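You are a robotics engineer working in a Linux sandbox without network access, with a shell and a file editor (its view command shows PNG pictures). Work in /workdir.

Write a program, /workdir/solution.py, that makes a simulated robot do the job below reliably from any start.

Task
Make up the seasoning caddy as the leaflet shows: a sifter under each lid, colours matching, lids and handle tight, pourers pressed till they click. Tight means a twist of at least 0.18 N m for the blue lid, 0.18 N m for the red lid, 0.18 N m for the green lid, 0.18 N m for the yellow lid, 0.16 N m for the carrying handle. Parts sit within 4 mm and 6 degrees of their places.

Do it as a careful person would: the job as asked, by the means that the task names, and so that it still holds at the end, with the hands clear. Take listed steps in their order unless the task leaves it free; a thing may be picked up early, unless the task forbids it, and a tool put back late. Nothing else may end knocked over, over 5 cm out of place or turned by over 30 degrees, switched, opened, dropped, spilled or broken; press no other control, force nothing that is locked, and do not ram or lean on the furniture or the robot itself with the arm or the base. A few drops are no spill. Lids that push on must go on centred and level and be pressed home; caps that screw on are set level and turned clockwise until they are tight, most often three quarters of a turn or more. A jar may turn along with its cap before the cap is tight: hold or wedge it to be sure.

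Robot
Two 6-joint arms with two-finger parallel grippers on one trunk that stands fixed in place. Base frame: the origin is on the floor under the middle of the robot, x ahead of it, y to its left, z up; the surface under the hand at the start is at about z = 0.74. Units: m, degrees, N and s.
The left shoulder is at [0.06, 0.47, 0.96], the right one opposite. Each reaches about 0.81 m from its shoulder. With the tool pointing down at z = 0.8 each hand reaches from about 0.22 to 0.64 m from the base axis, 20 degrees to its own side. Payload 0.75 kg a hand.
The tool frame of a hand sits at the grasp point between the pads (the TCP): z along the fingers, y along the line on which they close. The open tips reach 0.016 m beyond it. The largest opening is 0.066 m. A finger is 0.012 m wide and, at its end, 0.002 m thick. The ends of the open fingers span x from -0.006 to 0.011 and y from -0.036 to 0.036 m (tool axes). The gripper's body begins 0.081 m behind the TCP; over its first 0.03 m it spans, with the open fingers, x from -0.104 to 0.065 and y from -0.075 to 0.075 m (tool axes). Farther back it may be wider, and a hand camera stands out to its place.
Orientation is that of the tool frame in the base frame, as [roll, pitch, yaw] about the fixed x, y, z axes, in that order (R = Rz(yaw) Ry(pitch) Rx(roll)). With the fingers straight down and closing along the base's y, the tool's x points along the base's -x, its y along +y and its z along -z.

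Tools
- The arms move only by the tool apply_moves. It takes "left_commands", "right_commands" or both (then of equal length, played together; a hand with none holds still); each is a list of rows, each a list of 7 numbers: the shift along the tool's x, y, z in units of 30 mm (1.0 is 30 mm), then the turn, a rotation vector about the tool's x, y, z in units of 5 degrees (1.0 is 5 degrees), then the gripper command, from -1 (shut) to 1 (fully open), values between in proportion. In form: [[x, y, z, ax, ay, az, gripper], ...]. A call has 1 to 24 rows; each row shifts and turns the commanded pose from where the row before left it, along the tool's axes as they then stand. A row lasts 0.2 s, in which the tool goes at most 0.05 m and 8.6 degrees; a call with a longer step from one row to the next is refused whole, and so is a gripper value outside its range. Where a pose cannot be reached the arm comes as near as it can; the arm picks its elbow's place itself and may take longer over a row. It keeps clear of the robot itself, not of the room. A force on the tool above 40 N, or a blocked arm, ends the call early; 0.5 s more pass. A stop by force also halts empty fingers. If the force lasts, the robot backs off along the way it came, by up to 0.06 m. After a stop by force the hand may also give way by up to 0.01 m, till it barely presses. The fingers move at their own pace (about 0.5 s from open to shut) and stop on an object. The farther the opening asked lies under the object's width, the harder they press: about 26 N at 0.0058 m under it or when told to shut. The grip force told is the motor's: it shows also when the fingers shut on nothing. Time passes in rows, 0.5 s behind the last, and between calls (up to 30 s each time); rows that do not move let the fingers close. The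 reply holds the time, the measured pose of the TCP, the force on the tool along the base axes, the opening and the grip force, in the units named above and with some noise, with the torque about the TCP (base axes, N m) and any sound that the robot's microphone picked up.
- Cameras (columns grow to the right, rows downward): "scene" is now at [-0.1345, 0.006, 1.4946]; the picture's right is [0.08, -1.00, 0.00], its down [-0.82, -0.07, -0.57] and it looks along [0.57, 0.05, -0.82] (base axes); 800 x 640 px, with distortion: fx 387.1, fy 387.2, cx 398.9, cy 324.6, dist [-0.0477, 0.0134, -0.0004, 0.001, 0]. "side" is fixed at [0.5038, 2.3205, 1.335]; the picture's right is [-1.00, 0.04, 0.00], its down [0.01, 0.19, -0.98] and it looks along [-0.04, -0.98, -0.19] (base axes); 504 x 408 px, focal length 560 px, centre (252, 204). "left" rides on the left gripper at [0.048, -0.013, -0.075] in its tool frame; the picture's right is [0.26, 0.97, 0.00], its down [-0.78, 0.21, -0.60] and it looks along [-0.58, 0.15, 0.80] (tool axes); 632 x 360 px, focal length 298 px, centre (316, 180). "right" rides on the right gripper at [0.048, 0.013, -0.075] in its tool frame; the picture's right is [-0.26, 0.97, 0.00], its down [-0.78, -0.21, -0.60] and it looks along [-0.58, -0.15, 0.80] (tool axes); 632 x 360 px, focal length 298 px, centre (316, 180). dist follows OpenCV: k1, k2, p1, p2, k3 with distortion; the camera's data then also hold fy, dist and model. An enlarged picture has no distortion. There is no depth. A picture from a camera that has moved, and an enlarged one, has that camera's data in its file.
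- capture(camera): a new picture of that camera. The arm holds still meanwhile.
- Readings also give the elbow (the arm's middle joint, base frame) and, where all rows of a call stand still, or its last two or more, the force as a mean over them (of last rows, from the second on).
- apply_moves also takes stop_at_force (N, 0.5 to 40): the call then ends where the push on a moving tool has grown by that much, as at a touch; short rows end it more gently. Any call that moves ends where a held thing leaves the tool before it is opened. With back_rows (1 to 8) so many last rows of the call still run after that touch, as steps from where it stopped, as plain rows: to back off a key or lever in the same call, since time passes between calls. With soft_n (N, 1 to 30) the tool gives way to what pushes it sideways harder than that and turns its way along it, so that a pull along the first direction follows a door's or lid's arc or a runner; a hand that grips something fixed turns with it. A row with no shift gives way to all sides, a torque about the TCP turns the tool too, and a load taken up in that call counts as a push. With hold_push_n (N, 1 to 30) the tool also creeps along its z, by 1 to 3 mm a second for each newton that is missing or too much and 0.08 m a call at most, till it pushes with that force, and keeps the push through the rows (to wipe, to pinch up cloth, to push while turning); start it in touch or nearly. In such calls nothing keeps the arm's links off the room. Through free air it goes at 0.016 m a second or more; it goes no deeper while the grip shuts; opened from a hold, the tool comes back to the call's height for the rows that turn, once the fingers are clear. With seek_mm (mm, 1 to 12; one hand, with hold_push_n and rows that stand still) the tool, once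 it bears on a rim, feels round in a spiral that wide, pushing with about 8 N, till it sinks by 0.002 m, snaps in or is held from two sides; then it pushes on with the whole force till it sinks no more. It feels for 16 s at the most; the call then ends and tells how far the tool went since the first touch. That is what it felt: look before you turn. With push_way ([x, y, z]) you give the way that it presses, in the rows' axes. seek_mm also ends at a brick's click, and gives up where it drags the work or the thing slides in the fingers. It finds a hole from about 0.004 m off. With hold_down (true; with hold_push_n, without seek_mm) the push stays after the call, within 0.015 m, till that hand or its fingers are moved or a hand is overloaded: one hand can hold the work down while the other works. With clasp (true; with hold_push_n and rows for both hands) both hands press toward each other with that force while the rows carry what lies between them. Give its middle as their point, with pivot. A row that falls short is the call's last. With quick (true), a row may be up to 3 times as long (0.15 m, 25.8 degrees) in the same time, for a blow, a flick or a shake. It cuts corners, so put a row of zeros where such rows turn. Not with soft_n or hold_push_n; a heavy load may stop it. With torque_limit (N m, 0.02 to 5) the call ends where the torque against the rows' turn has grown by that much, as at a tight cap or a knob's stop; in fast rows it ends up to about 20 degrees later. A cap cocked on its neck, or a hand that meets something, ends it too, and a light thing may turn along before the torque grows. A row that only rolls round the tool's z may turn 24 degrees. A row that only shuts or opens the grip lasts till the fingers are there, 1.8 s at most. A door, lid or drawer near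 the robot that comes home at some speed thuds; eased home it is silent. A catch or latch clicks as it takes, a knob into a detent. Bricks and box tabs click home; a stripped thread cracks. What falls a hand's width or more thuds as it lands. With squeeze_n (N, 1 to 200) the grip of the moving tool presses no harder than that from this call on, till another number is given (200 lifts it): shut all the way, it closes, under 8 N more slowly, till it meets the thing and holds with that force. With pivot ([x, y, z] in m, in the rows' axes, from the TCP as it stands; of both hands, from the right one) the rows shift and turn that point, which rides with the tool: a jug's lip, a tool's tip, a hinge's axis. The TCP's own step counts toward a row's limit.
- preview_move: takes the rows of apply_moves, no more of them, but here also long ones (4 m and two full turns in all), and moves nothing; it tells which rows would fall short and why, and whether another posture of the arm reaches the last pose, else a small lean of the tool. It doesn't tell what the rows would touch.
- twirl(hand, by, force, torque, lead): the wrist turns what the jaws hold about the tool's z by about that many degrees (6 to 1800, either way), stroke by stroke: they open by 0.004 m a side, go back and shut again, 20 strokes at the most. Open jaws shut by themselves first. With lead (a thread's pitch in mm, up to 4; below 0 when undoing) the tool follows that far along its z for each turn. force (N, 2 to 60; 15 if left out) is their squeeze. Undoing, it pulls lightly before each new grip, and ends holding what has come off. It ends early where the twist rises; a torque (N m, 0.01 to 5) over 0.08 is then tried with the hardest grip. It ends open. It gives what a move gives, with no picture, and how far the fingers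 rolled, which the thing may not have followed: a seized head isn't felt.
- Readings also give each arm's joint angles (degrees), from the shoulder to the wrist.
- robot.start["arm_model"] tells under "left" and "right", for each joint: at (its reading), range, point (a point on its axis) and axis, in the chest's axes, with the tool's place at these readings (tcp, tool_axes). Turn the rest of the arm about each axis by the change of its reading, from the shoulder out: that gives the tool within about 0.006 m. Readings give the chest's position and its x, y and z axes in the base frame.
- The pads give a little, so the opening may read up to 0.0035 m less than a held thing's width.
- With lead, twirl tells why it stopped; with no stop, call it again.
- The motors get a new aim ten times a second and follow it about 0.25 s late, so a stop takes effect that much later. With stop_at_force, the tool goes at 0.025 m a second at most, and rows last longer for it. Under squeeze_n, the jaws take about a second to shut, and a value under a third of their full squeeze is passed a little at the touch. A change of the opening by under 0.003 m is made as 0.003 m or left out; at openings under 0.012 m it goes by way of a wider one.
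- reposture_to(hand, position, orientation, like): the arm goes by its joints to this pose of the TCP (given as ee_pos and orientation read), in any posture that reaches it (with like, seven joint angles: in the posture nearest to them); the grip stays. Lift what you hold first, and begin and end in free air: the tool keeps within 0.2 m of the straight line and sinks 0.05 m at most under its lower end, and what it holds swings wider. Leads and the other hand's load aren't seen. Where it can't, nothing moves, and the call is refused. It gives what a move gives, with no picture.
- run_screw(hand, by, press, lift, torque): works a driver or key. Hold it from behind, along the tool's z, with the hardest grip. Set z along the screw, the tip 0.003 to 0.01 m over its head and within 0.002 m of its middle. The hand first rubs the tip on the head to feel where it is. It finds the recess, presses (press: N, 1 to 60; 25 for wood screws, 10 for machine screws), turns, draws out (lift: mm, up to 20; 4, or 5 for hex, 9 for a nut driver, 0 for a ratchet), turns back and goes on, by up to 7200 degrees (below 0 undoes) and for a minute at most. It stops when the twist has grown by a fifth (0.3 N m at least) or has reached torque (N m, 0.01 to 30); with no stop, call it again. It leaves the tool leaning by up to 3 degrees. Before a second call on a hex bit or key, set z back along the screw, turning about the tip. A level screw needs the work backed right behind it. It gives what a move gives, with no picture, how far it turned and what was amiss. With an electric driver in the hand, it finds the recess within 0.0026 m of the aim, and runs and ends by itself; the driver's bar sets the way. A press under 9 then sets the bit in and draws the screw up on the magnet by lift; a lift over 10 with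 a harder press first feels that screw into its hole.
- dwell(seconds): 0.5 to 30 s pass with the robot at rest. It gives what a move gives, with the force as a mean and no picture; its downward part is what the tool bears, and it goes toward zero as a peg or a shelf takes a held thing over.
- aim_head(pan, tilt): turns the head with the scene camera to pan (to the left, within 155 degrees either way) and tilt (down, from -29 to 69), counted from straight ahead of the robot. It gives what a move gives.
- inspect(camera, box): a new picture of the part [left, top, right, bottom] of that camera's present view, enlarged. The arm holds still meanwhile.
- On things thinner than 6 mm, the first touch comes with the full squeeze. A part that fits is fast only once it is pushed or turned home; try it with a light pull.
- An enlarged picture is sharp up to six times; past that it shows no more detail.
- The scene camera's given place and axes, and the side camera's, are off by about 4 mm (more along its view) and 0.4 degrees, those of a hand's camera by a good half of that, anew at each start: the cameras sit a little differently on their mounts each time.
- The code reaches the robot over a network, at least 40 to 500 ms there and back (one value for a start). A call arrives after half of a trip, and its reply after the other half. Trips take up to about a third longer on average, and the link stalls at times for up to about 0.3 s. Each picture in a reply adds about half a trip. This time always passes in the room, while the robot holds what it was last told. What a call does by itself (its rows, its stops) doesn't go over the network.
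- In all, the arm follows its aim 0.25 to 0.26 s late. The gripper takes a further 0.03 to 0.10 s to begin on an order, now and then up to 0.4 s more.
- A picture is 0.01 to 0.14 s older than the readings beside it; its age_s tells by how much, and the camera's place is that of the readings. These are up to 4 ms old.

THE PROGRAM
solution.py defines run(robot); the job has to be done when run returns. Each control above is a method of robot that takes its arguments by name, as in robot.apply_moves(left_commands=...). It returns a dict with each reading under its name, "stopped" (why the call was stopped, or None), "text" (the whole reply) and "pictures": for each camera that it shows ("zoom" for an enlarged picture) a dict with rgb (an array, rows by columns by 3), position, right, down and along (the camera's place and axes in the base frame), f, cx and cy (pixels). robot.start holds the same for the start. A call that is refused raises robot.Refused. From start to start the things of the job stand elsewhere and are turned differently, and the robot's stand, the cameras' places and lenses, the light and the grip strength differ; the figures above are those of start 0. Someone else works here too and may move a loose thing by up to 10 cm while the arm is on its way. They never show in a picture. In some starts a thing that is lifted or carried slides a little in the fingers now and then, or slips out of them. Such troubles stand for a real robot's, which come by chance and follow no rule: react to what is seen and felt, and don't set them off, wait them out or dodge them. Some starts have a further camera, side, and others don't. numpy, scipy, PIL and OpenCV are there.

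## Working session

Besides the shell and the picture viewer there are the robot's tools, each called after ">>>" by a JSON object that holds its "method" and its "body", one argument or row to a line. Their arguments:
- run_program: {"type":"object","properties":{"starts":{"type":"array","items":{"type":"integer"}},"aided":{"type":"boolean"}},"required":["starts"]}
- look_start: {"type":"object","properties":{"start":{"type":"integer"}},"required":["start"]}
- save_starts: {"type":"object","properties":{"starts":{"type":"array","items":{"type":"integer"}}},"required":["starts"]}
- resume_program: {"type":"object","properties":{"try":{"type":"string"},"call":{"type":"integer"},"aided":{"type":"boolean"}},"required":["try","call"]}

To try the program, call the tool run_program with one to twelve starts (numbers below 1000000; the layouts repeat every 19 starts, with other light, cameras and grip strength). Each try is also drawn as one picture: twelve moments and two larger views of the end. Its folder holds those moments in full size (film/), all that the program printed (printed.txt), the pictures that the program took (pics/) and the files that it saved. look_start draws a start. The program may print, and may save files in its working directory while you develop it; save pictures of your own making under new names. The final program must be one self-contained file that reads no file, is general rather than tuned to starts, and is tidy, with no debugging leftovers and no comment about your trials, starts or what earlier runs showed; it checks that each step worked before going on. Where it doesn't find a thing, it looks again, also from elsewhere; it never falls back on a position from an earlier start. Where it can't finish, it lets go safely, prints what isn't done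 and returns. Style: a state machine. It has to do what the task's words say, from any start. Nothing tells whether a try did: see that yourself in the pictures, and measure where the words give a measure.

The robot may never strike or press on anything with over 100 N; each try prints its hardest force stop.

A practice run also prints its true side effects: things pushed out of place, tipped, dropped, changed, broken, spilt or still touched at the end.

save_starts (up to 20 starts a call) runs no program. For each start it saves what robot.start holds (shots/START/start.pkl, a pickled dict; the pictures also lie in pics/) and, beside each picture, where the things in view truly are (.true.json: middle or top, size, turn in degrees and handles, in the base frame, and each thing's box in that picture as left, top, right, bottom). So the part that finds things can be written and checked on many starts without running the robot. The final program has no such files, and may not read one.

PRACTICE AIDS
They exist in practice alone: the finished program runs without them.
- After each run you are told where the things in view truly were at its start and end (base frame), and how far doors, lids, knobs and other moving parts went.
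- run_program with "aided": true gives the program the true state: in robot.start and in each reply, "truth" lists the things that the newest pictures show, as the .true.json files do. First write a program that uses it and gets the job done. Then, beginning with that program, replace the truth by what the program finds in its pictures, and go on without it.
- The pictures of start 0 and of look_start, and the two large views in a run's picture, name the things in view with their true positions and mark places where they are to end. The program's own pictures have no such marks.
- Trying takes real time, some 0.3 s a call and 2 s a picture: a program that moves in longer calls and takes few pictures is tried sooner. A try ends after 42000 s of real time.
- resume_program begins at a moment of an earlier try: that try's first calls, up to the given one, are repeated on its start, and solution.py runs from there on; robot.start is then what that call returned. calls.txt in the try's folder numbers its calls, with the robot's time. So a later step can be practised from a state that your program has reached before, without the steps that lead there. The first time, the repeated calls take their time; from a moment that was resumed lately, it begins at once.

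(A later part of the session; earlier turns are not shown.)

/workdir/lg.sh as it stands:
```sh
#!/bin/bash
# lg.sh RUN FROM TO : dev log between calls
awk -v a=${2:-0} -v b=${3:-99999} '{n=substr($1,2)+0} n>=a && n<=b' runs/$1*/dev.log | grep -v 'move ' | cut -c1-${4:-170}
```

```bash
cd /workdir && cat src/60_plan.py; grep -n "black pourer\|orange pourer" runs/046_start51/dev.log | cut -c1-200 | head -60
```

```text
# ---------------------------------------------------------------- planning

# How a part is gripped: at which heights along it, how far the fingertips reach past its axis there,
# and at which angles in degrees between the fingers and that axis. The best choices come first.
Grip = namedtuple("Grip", "heights overlap angles")
GRIPS = {
    "jar": Grip((0.043,), 0.008, (20, 30, 40, 10, 0)),
    "cruet": Grip((0.062,), 0.008, (20, 30, 40, 10, 0)),
    "holder": Grip((0.045,), 0.008, (20, 30, 40, 10, 0)),
    "sifter": Grip((0.007,), 0.0035, (0, 10, 20, 30, 40, -20, -35)),
    "lid": Grip((0.014, 0.0175), 0.008, (0, 10, 20, 30, 40, -20, -35)),
    "pourer": Grip((0.016,), 0.005, (30, 45, 20, 55, 65, 75, 90, -45, -55, -65)),
    "handle": Grip((0.133,), 0.008, (-70, -60, -80, -90, -100, 0, 10)),
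}
# Further grips that serve to move a part to another spot.
RELAY_GRIPS = GRIPS | {"handle": Grip((0.09, 0.11, 0.06, 0.035), 0.004, (90, 75, 105, 60, 120, -90, -75, -105, -60, -120))}
JAR_HOLD = Grip((0.027, 0.024), 0.007, (50, 57, 64))
TURNS = {"lid": Grip((0.014,), 0.008, (0, 10, 20, 30)), "handle": Grip((0.134,), 0.008, (0, 10, 20))}
PRESS = Grip((0.022,), 0.0, (0, 10, 20, 30))
TIGHTEN = Grip((0.016, 0.018), 0.007, (20, 30, 40, 50))
# Walls beside the caddy's wells that the fingers can pinch: middle, direction and thickness.
Wall = namedtuple("Wall", "x y yaw width")
WALLS = [Wall(x, -0.038, 90 * DEG, 0.0236) for x in (0.0, -0.072, 0.072)] + [Wall(0.05, 0.0656, 0.0, 0.0188)]
# Where both hands reach all of the caddy: near the robot, lengthwise, its jars toward the right hand.
WORK_POSE, WORK_LEEWAY = np.array([0.38, 0.08, -8 * DEG]), np.array([0.025, 0.025, 6 * DEG])

Grasp = namedtuple("Grasp", "height overlap angle")
Stance = namedtuple("Stance", "cost hand grasp p R q opening")


def grasps(grip):
    return [Grasp(height, grip.overlap, angle * DEG) for height in grip.heights for angle in grip.angles]


def grasp_point(part, grasp, R):
    """Where the TCP lies when the tool, with the axes R, grips the part so."""
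    return part.at(grasp.height) - R @ [FINGER_X, 0, TIP - grasp.overlap]


def clearance(part, stance):
    """How far a hand must rise from a stance for its fingertips to be well over the part."""
    return part.rings()[..., 2].max() + 0.018 - (stance.p + TIP * stance.R[:, 2])[2]


def grasp_axes(part, grasp, spin):
    frame = np.eye(3) if part.upright else rot_z(bearing(part.axis)) @ rot_y(np.pi / 2)
    return between(frame[:, 2], part.axis) @ frame @ hand_axes(spin, grasp.angle)


def strain(q):
    """What speaks against a posture: an arm near its stretch, and a wrist near its limits."""
    limits = np.r_[q[2] - 45 * DEG, q[4] - 22 * DEG, 112 * DEG - q[4], 70 * DEG - abs(q[3]), 140 * DEG - abs(q[5])]
    return np.maximum(-limits, 0) @ [0.15, 0.15, 0.1, 0.02, 0.02] / DEG


def crowding(relief, points, margins=(0.012, 0.008, 0.006, 0.004, 0.002), costs=(0, 0.3, 0.8, 2, 6)):
    """What speaks against having these points where they are; infinite if they touch something."""
    return next((cost for margin, cost in zip(margins, costs) if relief.clears(points, margin)), np.inf)


def finger_crowding(relief, point, points):
    """The crowding of fingers that grip at a point. Where there is no other way, they may brush a tray's rim."""
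    past = relief.past_rim(point, points)
    cost = crowding(relief, points) if past < 0 else np.inf
    if cost == np.inf and -0.006 < past < RIM / 2 and points[:, 2].min() > TRAY_FLOOR + 0.002:
        return 12 + 1000 * past + crowding(relief, np.maximum(points, (-1, -1, Tray.LEVEL + 0.002)))
    return cost


def stance_at(hand, relief, part, grasp, R, rise, near=WRIST_DOWN):
    """The stance in which a hand with the axes R grips a part and can rise straight up; None if it cannot."""
    p, R = hand.placing(part.p, R, part.axis) if hand.held else (grasp_point(part, grasp, R), R)
    q = hand.solve(p, R, near, 2 * DEG)
    top = None if q is None else hand.solve(p + rise * UP, R, q, 0.5 * DEG)
    if top is None:
        return None
    cost = strain(q) + crowding(relief, hand.body(q) - 0.005 * UP, (0.024, 0.016, 0.01), (0, 0.5, 2))
    cost += 3 * sum(alike(R, axes) for axes in hand.mishaps)
    width = width_at(part, grasp.height)
    best = (np.inf, None)
    for gap, penalty in ((0.016, 0), (0.011, 0.6), (0.007, 2)):
        if cost + penalty < best[0]:
            points = p + fingers(width + gap) @ R.T + 0.001 * UP
            best = min(best, (cost + penalty + finger_crowding(relief, part.at(grasp.height), points), width + gap),
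                       key=lambda option: option[0])
    return Stance(best[0], hand, grasp, p, R, q, best[1]) if best[1] else None


@functools.lru_cache(maxsize=200)
def stances(hand, relief, part, grasp, rise, step=10 * DEG):
    """The stances for a grasp all round a part, best first."""
    found = []
    for spin in np.arange(0, 2 * np.pi, step):
        R = grasp_axes(part, grasp, spin)
        # Fingers that close level, or nearly, keep a lying part from rolling away.
        roll = abs(np.arcsin(R[2, 1]))
        stance = roll < 35 * DEG and (part.upright or R[2, 2] < 0) and stance_at(hand, relief, part, grasp, R, rise)
        if stance:
            found.append(stance._replace(cost=stance.cost + 4 * roll + 0.2 * abs(stance.q[5])))
    return sorted(found, key=lambda stance: stance.cost)


def awkwardness(grip, grasp):
    """What speaks against a grasp wherever it is made: how far down it stands among the grip's choices."""
    return 0.4 * grip.angles.index(round(grasp.angle / DEG)) + 0.8 * grip.heights.index(grasp.height)


def plan_pick(hands, relief, part, grip):
    """Stances in which to take hold of a part, best first."""
    found = [stance._replace(cost=stance.cost + awkwardness(grip, grasp))
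             for hand in hands for grasp in grasps(grip) for stance in stances(hand, relief, part, grasp, 0.04)[:2]]
    return sorted(found, key=lambda stance: stance.cost)


def plan_transfer(hands, relief, part, target, grips=GRIPS):
    """The cost and the pair of stances that best pick a part up and set it down as target; or None."""
    best = (np.inf, None, None)
    for pick in plan_pick(hands, relief, part, grips[part.kind]):
        for place in stances(pick.hand, relief, target, pick.grasp, 0.035)[:4] if pick.cost < best[0] else []:
            cost = pick.cost + place.cost + 0.2 * norm(place.q - pick.q)
            best = min(best, (cost, pick, place), key=lambda option: option[0])
    return best if best[1] else None


def free_spots(world, relief, part, toward):
    """The part set down on bare, flat places, those nearest to a point first."""
    front = world.edge.p[0] + 0.05
    floor = world.floor(level_grid((front, -0.5), (0.6, 0.7), TABLE, 0.04).reshape(-1, 3))
    rooms = {z: relief.bare_room(z + 0.001) for z in (TABLE, TRAY_FLOOR)}
    for point in floor[np.argsort(norm(floor - at_height(toward, TABLE)))]:
        for spot in resting_poses(part, point, np.arange(0, 360, 60) * DEG):
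            core = np.linspace(spot.p, spot.at(spot.height), 8)
            if rooms[point[2]][relief.cells(core)].min() > part.radius + 0.018 and core[:, 0].min() > front - 0.001:
                yield spot


def plan_relay(world, hands, relief, part, target):
    """The cost and the stances of a transfer to a spot from which a hand can seat the part, and that spot; or None."""
    options = []
    for giver in hands:
        toward = np.array([0.38, (giver.shoulder[1] + target.p[1]) / 2])
        spots = free_spots(world, relief, part, toward) if plan_pick([giver], relief, part, RELAY_GRIPS[part.kind]) else []
        for spot in itertools.islice(spots, 30):
            second = plan_transfer(hands, relief, spot, target)
            first = second and plan_transfer([giver], relief, part, spot, RELAY_GRIPS)
            if first:
                options.append((first[0] + second[0], *first[1:], spot))
    return min(options, key=lambda option: option[0], default=None)


def sweeps(hand, relief, part, grasp, step):
    """Runs of stances in which a hand turns an upright part clockwise, by a step from each to the next."""
    runs = []
    for spin in np.arange(0, -4 * np.pi, -step):
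        last = runs[-1][-1].q if runs and runs[-1] else WRIST_DOWN
        stance = stance_at(hand, relief, part, grasp, grasp_axes(part, grasp, spin), 0.025, last)
        if stance and runs and (not runs[-1] or np.abs(stance.q - last).max() < 3 * step):
            runs[-1].append(stance)
        else:
            runs.append([])
    return [run for run in runs if len(run) > 1]


def swept(run):
    """The angle through which a run of stances turns."""
    return sum(norm(rot_vector(b.R @ a.R.T)) for a, b in itertools.pairwise(run))


def plan_stroke(hands, relief, part):
    """The longest easy run of stances that turns a part clockwise; or None."""
    best = (0.0, None)
    for hand, grasp in itertools.product(hands, grasps(TURNS[part.kind])):
        for run in sweeps(hand, relief, part, grasp, 7.5 * DEG):
            worth = (len(run) - 1) / (4 + np.mean([stance.cost for stance in run]))
            best = max(best, (worth, run), key=lambda option: option[0])
    return best[1]


def gap_between(a, b, opening_a, opening_b):
    """The least distance between two hands in these stances."""
    first, second = (s.hand.points(s.q, opening) for s, opening in ((a, opening_a), (b, opening_b)))
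    return cKDTree(first).query(second, distance_upper_bound=0.05)[0].min()


def plan_tightening(hands, relief, jar, lid):
    """A stance that holds a jar, a short run of stances in which the other hand turns its lid, and the cost."""
    best = (np.inf, None, None)
    width = 2 * jar.radius
    for holder, turner in itertools.permutations(hands):
        holds = [stance for grasp in grasps(JAR_HOLD) for stance in stances(holder, relief, jar, grasp, 0.055, 4 * DEG)[:8]]
        runs = [run[k:k + 5] for grasp in grasps(TIGHTEN) if holds
                for run in sweeps(turner, relief, lid, grasp, 5 * DEG) for k in range(len(run) - 4)]
        runs = {(run[0].grasp, round(run[0].q[5], 3)): run for run in runs}.values()
        pairs = [(hold.cost + awkwardness(JAR_HOLD, hold.grasp) + awkwardness(TIGHTEN, run[0].grasp)
                  + np.mean([stance.cost for stance in run]), hold, run) for hold in holds for run in runs]
        for cost, hold, run in sorted(pairs, key=lambda pair: pair[0]):
            if cost >= best[0]:
                break
            if unit(hold.R[:2, 2]) @ unit(run[2].R[:2, 2]) < -0.7:
                gap = min(gap_between(hold, stance, width, stance.opening) for stance in run[::2])
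                cost += 400 * max(0.015 - gap, 0) if gap > 0.0065 else np.inf
                best = min(best, (cost, hold, run), key=lambda option: option[0])
    return best if best[1] else None


def raised(hand, q, z):
    """Joint readings with the TCP lifted to this height, drawn toward the shoulder as far as that needs."""
    p, R = hand.pose(q)
    outward = heading(q[0])
    options = (hand.solve(at_height(p, z) - back * outward, R, q) for back in np.arange(0, 0.2, 0.005))
    return q if z <= p[2] else next((found for found in options if found is not None), None)


def viewpoint(relief, stance, point, height):
    """Joint readings at least this high over a stance from which the camera sees a point well; or None."""
    hand, lean = stance.hand, rot_vector(between(-UP, stance.R[:, 2]))
    for less, z, share in itertools.product((0, 0.4, 0.8), height + np.arange(0, 0.12, 0.012), (1.0, 0.6, 0.0)):
        p, R = stance.p + z * UP, rot(-less * lean) @ stance.R
        # The point is to show midway between the fingers, and not beyond their tips.
        x, y, _ = (point - p) @ R
        shift = np.linalg.lstsq(R[:2, :2].T, [share * max(x + 0.008, 0), y], rcond=0.2)[0]
        q = hand.solve(p + np.r_[shift, 0], R, stance.q)
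        if q is not None and hand.frames(q, point) and relief.clears(hand.points(q, OPEN), 0.008, 0.008):
            return q
    return None


def plan_lookouts(world, hand):
    """Spots all over a hand's half of the table, each with joint readings from which its camera sees it."""
    found = []
    for y, x in itertools.product(-hand.side * np.array([0.0, 0.2, 0.4, 0.6]), (0.34, 0.58)):
        spot = np.array([x, y + world.caddy.p[1] / 2, TABLE])
        lens, axes = hand.mount()
        for tilt in (-20, -10, 0, 15):
            R = hand_axes(bearing(spot - hand.shoulder), tilt * DEG)
            q = hand.solve(spot - 0.36 * R @ axes @ unit([0, -0.15, 1]) - R @ lens, R, margin=3 * DEG)
            if q is not None:
                found.append((spot, q))
                break
    return found


def plan_route(hand, relief, start, end, opening, others=None):
    """Joint readings to pass, up, across and down, that keep a hand and its load clear of things; or None."""
    tree = None if others is None else cKDTree(others)

    def gap(points):
        return np.inf if tree is None else tree.query(points, distance_upper_bound=0.05)[0].min()

    def passable(a, b, margin, above):
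        count = int(max(norm(hand.pose(a)[0] - hand.pose(b)[0]) / 0.012, np.abs(a - b).max() / (5 * DEG))) + 2
        for q in np.linspace(a, b, count)[1:-1]:
            points = hand.points(q, opening)
            if not relief.clears(points, margin, above) or gap(points) < least_gap:
                return False
            if hand.held and hand.held.kind in ("jar", "cruet", "holder"):
                if hand.carried(hand.pose(q)).axis[2] < np.cos(14 * DEG):
                    return False
        return True

    least_gap = min(0.03, *(0.8 * gap(hand.points(q, opening)) for q in (start, end)))
    low, high = sorted(hand.pose(q)[0][2] for q in (start, end))
    for z in np.arange(low, max(high, 1.1), 0.025):
        a, b = raised(hand, start, z), raised(hand, end, z)
        if a is not None and b is not None and passable(a, b, 0.016, 0.015):
            if passable(start, a, 0.002, 0.0) and passable(b, end, 0.002, 0.0):
                return [start, a, b, end]
    return None


def work_cost(world, x, y, yaw):
    """What speaks against working on the caddy at these poses: distance from WORK_POSE, and overhang."""
    off = np.stack([x - WORK_POSE[0], y - WORK_POSE[1], wrap(yaw - WORK_POSE[2])], -1) / WORK_LEEWAY
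    front = x - np.abs(np.cos(yaw)) * Caddy.HALF[0] - np.abs(np.sin(yaw)) * Caddy.HALF[1]
    return np.sum(off * off, -1) + (np.maximum(world.edge.p[0] - front, 0) / 0.025) ** 4


def plan_slide(world):
    """Poses through which the caddy slides to where it is best worked on; None if it stands well enough."""
    here = world.caddy.state
    if work_cost(world, *here) < 1.5:
        return None
    steps = np.array([0.01, 0.01, 5 * DEG])
    counts = np.array([41, 41, 72])
    index = np.indices(counts).reshape(3, -1).T
    poses = here + (index - counts // 2) * steps
    rim = np.array([row[0] for row in rectangle_edges(Caddy.HALF, 0.015)] + list(box(*zip(-Caddy.HALF, Caddy.HALF), (0, 0), 1)))
    relief = Relief(world, caddy=False)
    bare = relief.bare_room(TABLE + 0.002)
    room = np.empty(len(poses))
    for k, yaw in enumerate(poses[:counts[2], 2]):
        room[k::counts[2]] = bare[relief.cells(poses[k::counts[2], None] + rim @ rot_z(yaw).T)].min(1)
    room = np.minimum(room, poses[:, 0] - world.edge.p[0] - 0.06)
    toll = 1 + 8 * np.exp(-np.maximum(room, -0.01) / 0.005)
    start = np.ravel_multi_index(counts // 2, counts)
    usable = room >= min(0.003, room[start] - 0.002)
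    links = []
    for move in itertools.product((-1, 0, 1), repeat=3):
        a = np.nonzero(usable)[0]
        to = index[a] + move
        b = np.ravel_multi_index(to.T, counts, mode=("clip", "clip", "wrap"))
        keep = usable[b] & (a != b)
        links.append(((toll[a] + toll[b])[keep] * norm(move * steps * [1, 1, 0.13]), a[keep], b[keep]))
    length, a, b = (np.concatenate(column) for column in zip(*links))
    way, before = csgraph.dijkstra(csr_matrix((length, (a, b)), (len(poses),) * 2), indices=start, return_predecessors=True)
    cost = work_cost(world, *poses.T) + 200 * np.maximum(0.02 - room, 0)
    goal = np.argmin(cost + 3 * way)
    if cost[start] < cost[goal] + 1.5:
        return None
    path = [goal]
    while path[-1] != start:
        path.append(before[path[-1]])
    path = poses[path[::-1]]
    path[:, 2] = np.unwrap(path[:, 2])
    path[1:-1] = (path[:-2] + path[1:-1] + path[2:]) / 3
    return [Caddy(*pose) for pose in path]


def pinch_pose(caddy, wall, flip, angle):
    R = hand_axes(caddy.yaw + wall.yaw + flip, angle)
    return caddy.at(wall.x, wall.y, -0.003) - R @ [FINGER_X, 0, TIP - 0.0055], R


def plan_pinch(world, hands, path):
    """The hand and the pinch that take the caddy farthest along a path, and how many of its poses that is."""
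    around, loaded = Relief(world, caddy=False), Relief(world)
    best = (0.0, None, None, 0)
    for hand, wall, flip, angle in itertools.product(hands, WALLS, (0, np.pi), np.array([0, 12, 24, 36]) * DEG):
        qs = []
        for caddy in path:
            p, R = pinch_pose(caddy, wall, flip, angle)
            q = hand.solve(p, R, qs[-1] if qs else WRIST_DOWN, 2 * DEG)
            if q is None or hand.solve(p + 0.04 * UP, R, q) is None or not around.clears(hand.body(q), 0.016, 0.008):
                break
            qs.append(q)
        if len(qs) > min(3, len(path) - 1) and loaded.clears(hand.points(qs[0], wall.width + 0.016) + 0.012 * UP, 0.004):
            worth = len(qs) / (4 + 50 * np.hypot(wall.x, wall.y) + 3 * angle + np.mean([strain(q) for q in qs]))
            best = max(best, (worth, hand, (wall, flip, angle), len(qs)), key=lambda option: option[0])
    return best[1:]
223:[810 1418s] checkpoint fetch black pourer
224:[813 1431s]   refind black pourer [-1.71  0.42 -1.52] turn 7 plain 0.92 
225:[819 1441s] checkpoint place black pourer
226:[822 1448s]   load black pourer shift [-0.79  0.64  0.56] axis [ 0.66  0.56 -1.32] clar 0.75 w 24.4 ang 65  True
228:[824 1450s]   load black pourer shift [-2.53  0.55  8.38] axis [ 0.05  0.3  -0.1 ] clar 0.83 w 24.4 ang 65  False
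230:[826 1451s]   load black pourer shift [ 0.04  0.06 -0.15] axis [ 0.07 -0.07 -0.14] clar 0.84 w 24.4 ang 65  True
232:[828 1453s]   load black pourer shift [-0.24 -0.06  0.8 ] axis [ 0.19  0.18 -0.35] clar 0.84 w 24.4 ang 65  True
235:[833 1457s]   load black pourer shift [-0.26 -0.    0.56] axis [ 0.12  0.09 -0.22] clar 0.80 w 24.4 ang 65  True
236:[836 1459s]   load black pourer shift [ 0.79 -0.09 -2.11] axis [ 0.21 -0.4  -0.41] clar 0.88 w 24.4 ang 65  True
238:[838 1460s]   load black pourer shift [-1.21  0.36  3.75] axis [-0.49  0.39  0.93] clar 0.81 w 24.4 ang 65  False
240:[840 1462s]   load black pourer shift [-0.29  0.12  0.29] axis [ 0.53 -0.22 -1.  ] clar 0.75 w 24.4 ang 65  True
242:[842 1463s]   load black pourer shift [ 0.29 -0.22 -0.25] axis [-0.55  0.37  1.04] clar 0.82 w 24.4 ang 65  True
245:[847 1467s]   load black pourer shift [-0.28  0.21  1.27] axis [-1.03  0.27  2.09] clar 0.78 w 24.4 ang 65  True
246:[850 1470s]   load black pourer shift [ 0.02 -0.03 -0.53] axis [ 0.57 -0.22 -1.2 ] clar 0.79 w 24.4 ang 65  True
248:[852 1471s]   load black pourer shift [-0.01 -0.1  -0.45] axis [ 0.72 -0.14 -1.4 ] clar 0.80 w 24.4 ang 65  True
251:[858 1476s]   load black pourer shift [ 0.12  0.08 -0.51] axis [ 0.48 -0.35 -0.9 ] clar 0.73 w 24.4 ang 65  True
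252:[861 1478s]   load black pourer shift [ 0.21 -0.12 -0.19] axis [-0.44  0.18  0.82] clar 0.80 w 24.4 ang 65  True
254:[863 1479s]   load black pourer shift [-0.02  0.06 -0.25] axis [ 0.57 -0.26 -1.05] clar 0.76 w 24.4 ang 65  True
257:[869 1484s]   load black pourer shift [-0.2   0.03  0.66] axis [-0.66  0.25  1.21] clar 0.81 w 24.4 ang 65  True
258:[872 1486s]   load black pourer shift [ 0.07 -0.07 -0.34] axis [ 0.44 -0.05 -0.83] clar 0.74 w 24.4 ang 65  True
260:[874 1487s]   load black pourer shift [0.05 0.03 0.03] axis [-0.41  0.03  0.76] clar 0.81 w 24.4 ang 65  True
263:[880 1492s]   load black pourer shift [-0.09 -0.06 -0.16] axis [ 0.55 -0.05 -1.02] clar 0.73 w 24.4 ang 65  True
264:[883 1494s]   load black pourer shift [ 0.31  0.04 -0.42] axis [-0.38 -0.13  0.69] clar 0.75 w 24.4 ang 65  True
266:[885 1496s]   load black pourer shift [-0.11  0.08  0.33] axis [-0.29  0.03  0.55] clar 0.82 w 24.4 ang 65  True
269:[891 1501s]   load black pourer shift [-0.15 -0.12  0.02] axis [ 0.59  0.08 -1.09] clar 0.73 w 24.4 ang 65  True
270:[892 1502s] TROUBLE place black pourer it does not go into its seat
271:[892 1502s] checkpoint recover black pourer
274:[908 1524s] checkpoint fetch black pourer
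275:[910 1537s]   refind black pourer [15.95 -7.75 -2.91] turn 166 plain 0.87 
276:[910 1537s] checkpoint fetch black pourer
277:[913 1550s]   refind black pourer [ 0.38  1.45 -0.32] turn 1 plain 0.97 
278:[918 1559s] checkpoint place black pourer
279:[921 1569s]   load black pourer shift [-0.02  0.84 -0.63] axis [ 0.   -0.61 -0.34] clar 0.83 w 24.4 ang 90  True
281:[923 1570s]   load black pourer shift [0.   0.08 0.28] axis [ 0.03 -0.33 -1.32] clar 0.84 w 24.4 ang 90  True
283:[927 1574s]   load black pourer shift [ 0.05  0.01 -0.2 ] axis [-0.02  0.16  0.72] clar 0.79 w 24.4 ang 90  True
284:[931 1578s]   seated black pourer l90 [ 0.9  -1.9  -0.63] [0.3 0.5] plain 0.47 
285:[931 1578s] checkpoint press black pourer
286:[934 1586s]   seated black pourer l0 [ 0.21  1.22 -0.42] [ 0.33 -0.29] plain 0.90 
288:[946 1596s]   seated black pourer l0 [ 0.42  0.99 -1.55] [ 0.35 -0.42] plain 0.85 
290:[951 1604s] checkpoint fetch orange pourer
291:[954 1614s]   refind orange pourer [-0.11  1.92 -0.  ] turn 0 plain 0.81 
292:[959 1622s] checkpoint place orange pourer
293:[961 1626s]   load orange pourer shift [-0.2   0.79 -0.33] axis [ 0.61 -0.33 -0.34] clar 0.68 w 24.4 ang 30  True
295:[963 1627s]   load orange pourer shift [ 0.04  0.   -0.15] axis [ 0.11 -0.04 -0.06] clar 0.67 w 24.4 ang 30  True
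297:[966 1630s]   load orange pourer shift [-0.04 -0.04  0.09] axis [ 0.08  0.13 -0.04] clar 0.62 w 24.4 ang 30  True
298:[970 1634s]   seated orange pourer l30 [ 1.07 -0.02 -0.51] [-0.37  0.3 ] plain 0.81 
299:[970 1634s] checkpoint press orange pourer
300:[972 1637s]   seated orange pourer l10 [-0.23 -0.    0.61] [ 0.26 -0.15] plain 0.75 
302:[982 1646s]   seated orange pourer l10 [-0.81  0.38 -0.67] [ 0.36 -0.15] plain 0.75 
```

```bash
cd /workdir && ./lg.sh 046_start51 810 912 200; ./lg.sh 046_start44 895 1000 200 | head -70; ls runs/046_start51 | sed -n 1,5p; ls runs/046_start51/v_08[2-9]*
```

```text
[810 1418s]   caddy scene True [-0.02 -0.06 -0.03] [400.42  49.96  -4.29]
[810 1418s] checkpoint fetch black pourer
[813 1431s]   refind black pourer [-1.71  0.42 -1.52] turn 7 plain 0.92 
[819 1441s] checkpoint place black pourer
[822 1448s]   load black pourer shift [-0.79  0.64  0.56] axis [ 0.66  0.56 -1.32] clar 0.75 w 24.4 ang 65  True
[822 1448s]       stack moved [0. 0.]
[824 1450s]   load black pourer shift [-2.53  0.55  8.38] axis [ 0.05  0.3  -0.1 ] clar 0.83 w 24.4 ang 65  False
[824 1450s]       stack moved [0. 0.]
[826 1451s]   load black pourer shift [ 0.04  0.06 -0.15] axis [ 0.07 -0.07 -0.14] clar 0.84 w 24.4 ang 65  True
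[826 1451s]       stack moved [0. 0.]
[828 1453s]   load black pourer shift [-0.24 -0.06  0.8 ] axis [ 0.19  0.18 -0.35] clar 0.84 w 24.4 ang 65  True
[828 1453s]       stack moved [0. 0.]
[831 1456s]     ease Fz 15.9 twists []
[833 1457s]   load black pourer shift [-0.26 -0.    0.56] axis [ 0.12  0.09 -0.22] clar 0.80 w 24.4 ang 65  True
[836 1459s]   load black pourer shift [ 0.79 -0.09 -2.11] axis [ 0.21 -0.4  -0.41] clar 0.88 w 24.4 ang 65  True
[836 1459s]       stack moved [0. 0.]
[838 1460s]   load black pourer shift [-1.21  0.36  3.75] axis [-0.49  0.39  0.93] clar 0.81 w 24.4 ang 65  False
[838 1460s]       stack moved [0. 0.]
[840 1462s]   load black pourer shift [-0.29  0.12  0.29] axis [ 0.53 -0.22 -1.  ] clar 0.75 w 24.4 ang 65  True
[840 1462s]       stack moved [0. 0.]
[842 1463s]   load black pourer shift [ 0.29 -0.22 -0.25] axis [-0.55  0.37  1.04] clar 0.82 w 24.4 ang 65  True
[842 1463s]       stack moved [0. 0.]
[845 1467s]     ease Fz 16.5 twists []
[847 1467s]   load black pourer shift [-0.28  0.21  1.27] axis [-1.03  0.27  2.09] clar 0.78 w 24.4 ang 65  True
[850 1470s]   load black pourer shift [ 0.02 -0.03 -0.53] axis [ 0.57 -0.22 -1.2 ] clar 0.79 w 24.4 ang 65  True
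[850 1470s]       stack moved [0. 0.]
[852 1471s]   load black pourer shift [-0.01 -0.1  -0.45] axis [ 0.72 -0.14 -1.4 ] clar 0.80 w 24.4 ang 65  True
[852 1471s]       stack moved [0. 0.]
[856 1475s]     ease Fz 15.1 twists []
[858 1476s]   load black pourer shift [ 0.12  0.08 -0.51] axis [ 0.48 -0.35 -0.9 ] clar 0.73 w 24.4 ang 65  True
[861 1478s]   load black pourer shift [ 0.21 -0.12 -0.19] axis [-0.44  0.18  0.82] clar 0.80 w 24.4 ang 65  True
[861 1478s]       stack moved [0. 0.]
[863 1479s]   load black pourer shift [-0.02  0.06 -0.25] axis [ 0.57 -0.26 -1.05] clar 0.76 w 24.4 ang 65  True
[863 1479s]       stack moved [0. 0.]
[867 1483s]     ease Fz 16.2 twists []
[869 1484s]   load black pourer shift [-0.2   0.03  0.66] axis [-0.66  0.25  1.21] clar 0.81 w 24.4 ang 65  True
[872 1486s]   load black pourer shift [ 0.07 -0.07 -0.34] axis [ 0.44 -0.05 -0.83] clar 0.74 w 24.4 ang 65  True
[872 1486s]       stack moved [0. 0.]
[874 1487s]   load black pourer shift [0.05 0.03 0.03] axis [-0.41  0.03  0.76] clar 0.81 w 24.4 ang 65  True
[874 1487s]       stack moved [0. 0.]
[878 1492s]     ease Fz 16.2 twists []
[880 1492s]   load black pourer shift [-0.09 -0.06 -0.16] axis [ 0.55 -0.05 -1.02] clar 0.73 w 24.4 ang 65  True
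[883 1494s]   load black pourer shift [ 0.31  0.04 -0.42] axis [-0.38 -0.13  0.69] clar 0.75 w 24.4 ang 65  True
[883 1494s]       stack moved [0. 0.]
[885 1496s]   load black pourer shift [-0.11  0.08  0.33] axis [-0.29  0.03  0.55] clar 0.82 w 24.4 ang 65  True
[885 1496s]       stack moved [0. 0.]
[889 1500s]     ease Fz 17.2 twists []
[891 1501s]   load black pourer shift [-0.15 -0.12  0.02] axis [ 0.59  0.08 -1.09] clar 0.73 w 24.4 ang 65  True
[892 1502s] TROUBLE place black pourer it does not go into its seat
[892 1502s] checkpoint recover black pourer
[893 1503s]     ease Fz -5.1 twists []
[908 1524s]   caddy scene True [ 0.03 -0.    0.01] [400.45  49.96  -4.27]
[908 1524s] checkpoint fetch black pourer
[910 1537s]   refind black pourer [15.95 -7.75 -2.91] turn 166 plain 0.87 
[910 1537s] checkpoint fetch black pourer
[895 1747s]   seated orange cruet l20 [-1.55  2.28 -3.06] [ 0.31 -0.61] plain 0.76 TRUE-est [-2.1 -4.6  3.1] tilt 0/1
[900 1756s]   caddy scene True [-0.19  0.11  0.09] [433.37  83.57  -1.27]
[900 1756s] checkpoint fetch black pourer
[902 1767s]   refind black pourer [ 0.43 -0.5   0.14] turn 5 plain 0.78 
[907 1777s] checkpoint place black pourer
[910 1785s]   load black pourer shift [-2.77  0.41  8.01] axis [-0.76  0.3   1.69] clar 0.82 w 24.3 ang 65  False
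[910 1785s]       stack moved [0. 0.]
[912 1787s]   load black pourer shift [-0.1   0.15 -0.14] axis [ 0.46 -0.28 -1.06] clar 0.86 w 24.3 ang 65  True
[912 1787s]       stack moved [0. 0.]
[914 1788s]   load black pourer shift [ 0.01 -0.12 -0.11] axis [ 0.23  0.02 -0.51] clar 0.85 w 24.3 ang 65  True
[914 1788s]       stack moved [0. 0.]
[917 1792s]     ease Fz 18.5 twists []
[919 1793s]   load black pourer shift [-0.09  0.05  0.17] axis [-0.05 -0.07  0.1 ] clar 0.84 w 24.3 ang 65  True
[922 1796s]   load black pourer shift [-0.1   0.01  0.18] axis [-0.01  0.05  0.02] clar 0.83 w 24.3 ang 65  True
[922 1796s]       stack moved [0. 0.]
[924 1798s]   load black pourer shift [-0.    0.06 -0.05] axis [ 0.06 -0.13 -0.14] clar 0.86 w 24.3 ang 65  True
[924 1798s]       stack moved [0. 0.]
[927 1802s]     ease Fz 19.3 twists []
[929 1803s]   load black pourer shift [ 0.08 -0.01 -0.23] axis [ 0.03 -0.14 -0.06] clar 0.84 w 24.3 ang 65  True
[932 1805s]   load black pourer shift [-0.06  0.03  0.13] axis [-0.02  0.03  0.04] clar 0.84 w 24.3 ang 65  True
[932 1805s]       stack moved [0. 0.]
[934 1807s]   load black pourer shift [-0.05  0.03  0.08] axis [ 0.01 -0.03 -0.01] clar 0.85 w 24.3 ang 65  True
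[934 1807s]       stack moved [0. 0.]
[937 1811s]     ease Fz 20.5 twists []
[939 1812s]   load black pourer shift [ 0.07 -0.04 -0.11] axis [-0.05 -0.03  0.12] clar 0.84 w 24.3 ang 65  True
[942 1815s]   load black pourer shift [-0.05  0.05  0.09] axis [-0.03 -0.02  0.06] clar 0.84 w 24.3 ang 65  True
[942 1815s]       stack moved [0. 0.]
[944 1816s]   load black pourer shift [ 0.02 -0.08 -0.11] axis [ 0.12  0.06 -0.26] clar 0.84 w 24.3 ang 65  True
[944 1816s]       stack moved [0. 0.]
[947 1820s]     ease Fz 19.6 twists []
[949 1821s]   load black pourer shift [ 0.11 -0.01 -0.19] axis [-0.   -0.08  0.01] clar 0.85 w 24.3 ang 65  True
[952 1824s]   load black pourer shift [-0.1   0.01  0.09] axis [ 0.12 -0.01 -0.25] clar 0.82 w 24.3 ang 65  True
[952 1824s]       stack moved [0. 0.]
[954 1826s]   load black pourer shift [ 0.11 -0.02 -0.26] axis [ 0.1 -0.1 -0.2] clar 0.84 w 24.3 ang 65  True
[954 1826s]       stack moved [0. 0.]
[958 1830s]     ease Fz 17.8 twists []
[960 1831s]   load black pourer shift [ 0.06 -0.02 -0.06] axis [-0.07 -0.02  0.14] clar 0.82 w 24.3 ang 65  True
[963 1834s]   load black pourer shift [-0.02  0.04 -0.05] axis [ 0.08 -0.04 -0.17] clar 0.82 w 24.3 ang 65  True
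[963 1834s]       stack moved [0. 0.]
[965 1836s]   load black pourer shift [-0.16  0.02  0.33] axis [-0.02  0.06  0.05] clar 0.84 w 24.3 ang 65  True
[965 1836s]       stack moved [0. 0.]
[968 1840s]     ease Fz 18.9 twists []
[970 1841s]   load black pourer shift [ 0.11 -0.01 -0.14] axis [-0.1  -0.04  0.2 ] clar 0.82 w 24.3 ang 65  True
[971 1842s] TROUBLE place black pourer it does not go into its seat
[971 1842s] checkpoint recover black pourer
[972 1844s]     ease Fz -4.6 twists []
[984 1864s]   caddy scene True [ 0.03 -0.04  0.  ] [433.4   83.53  -1.26]
[984 1864s] checkpoint fetch black pourer
[986 1878s]   refind black pourer [ 0.31 -0.08  0.54] turn 5 plain 0.98 
[992 1890s] checkpoint place black pourer
[995 1900s]   load black pourer shift [-0.11 -0.09 -1.04] axis [-0.51  0.02  2.04] clar 0.83 w 24.3 ang 75  True
[995 1900s]       stack moved [0. 0.]
[997 1902s]   load black pourer shift [-0.15  0.06  0.22] axis [-0.24 -0.05  1.11] clar 0.82 w 24.3 ang 75  True
[997 1902s]       stack moved [0. 0.]
calls.txt
ck_101.pkl
ck_1012.pkl
ck_1021.pkl
ck_1032.pkl
runs/046_start51/v_0822_load.jpg
runs/046_start51/v_0824_load.jpg
runs/046_start51/v_0826_load.jpg
runs/046_start51/v_0828_load.jpg
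runs/046_start51/v_0833_load.jpg
runs/046_start51/v_0836_load.jpg
runs/046_start51/v_0838_load.jpg
runs/046_start51/v_0840_load.jpg
runs/046_start51/v_0842_load.jpg
runs/046_start51/v_0847_load.jpg
runs/046_start51/v_0850_load.jpg
runs/046_start51/v_0852_load.jpg
runs/046_start51/v_0858_load.jpg
runs/046_start51/v_0861_load.jpg
runs/046_start51/v_0863_load.jpg
runs/046_start51/v_0869_load.jpg
runs/046_start51/v_0872_load.jpg
runs/046_start51/v_0874_load.jpg
runs/046_start51/v_0880_load.jpg
runs/046_start51/v_0883_load.jpg
runs/046_start51/v_0885_load.jpg
runs/046_start51/v_0891_load.jpg
```

```bash
cd /workdir && cat vs.py; python3 - <<'E'
from PIL import Image
fs=['runs/046_start51/v_0822_load.jpg','runs/046_start51/v_0828_load.jpg','runs/046_start51/v_0833_load.jpg','runs/046_start44/v_0914_load.jpg','runs/046_start44/v_0919_load.jpg','runs/046_start44/v_0997_load.jpg']
W=Image.new('RGB',(632*2,360*3))
for k,f in enumerate(fs): W.paste(Image.open(f),(632*(k//3),360*(k%3)))
W.save('tmp/a.png')
E
```

```text
# sheet of debug views: python3 vs.py RUNDIR [filter...]
import sys,glob,numpy as np
from PIL import Image
fs=[f for f in sorted(glob.glob(f'/workdir/runs/{sys.argv[1]}*/v_*.jpg')) if len(sys.argv)<3 or any(k in f.split('/')[-1] for k in sys.argv[2:])]
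ims=[np.array(Image.open(f).resize((632,360))) for f in fs[:12]]; print(len(fs))
cols=3 if len(ims)>4 else 2
ims+=[ims[0]*0]*(-len(ims)%cols)
Image.fromarray(np.vstack([np.hstack(ims[k:k+cols]) for k in range(0,len(ims),cols)])).save('/workdir/tmp/a.png')
```

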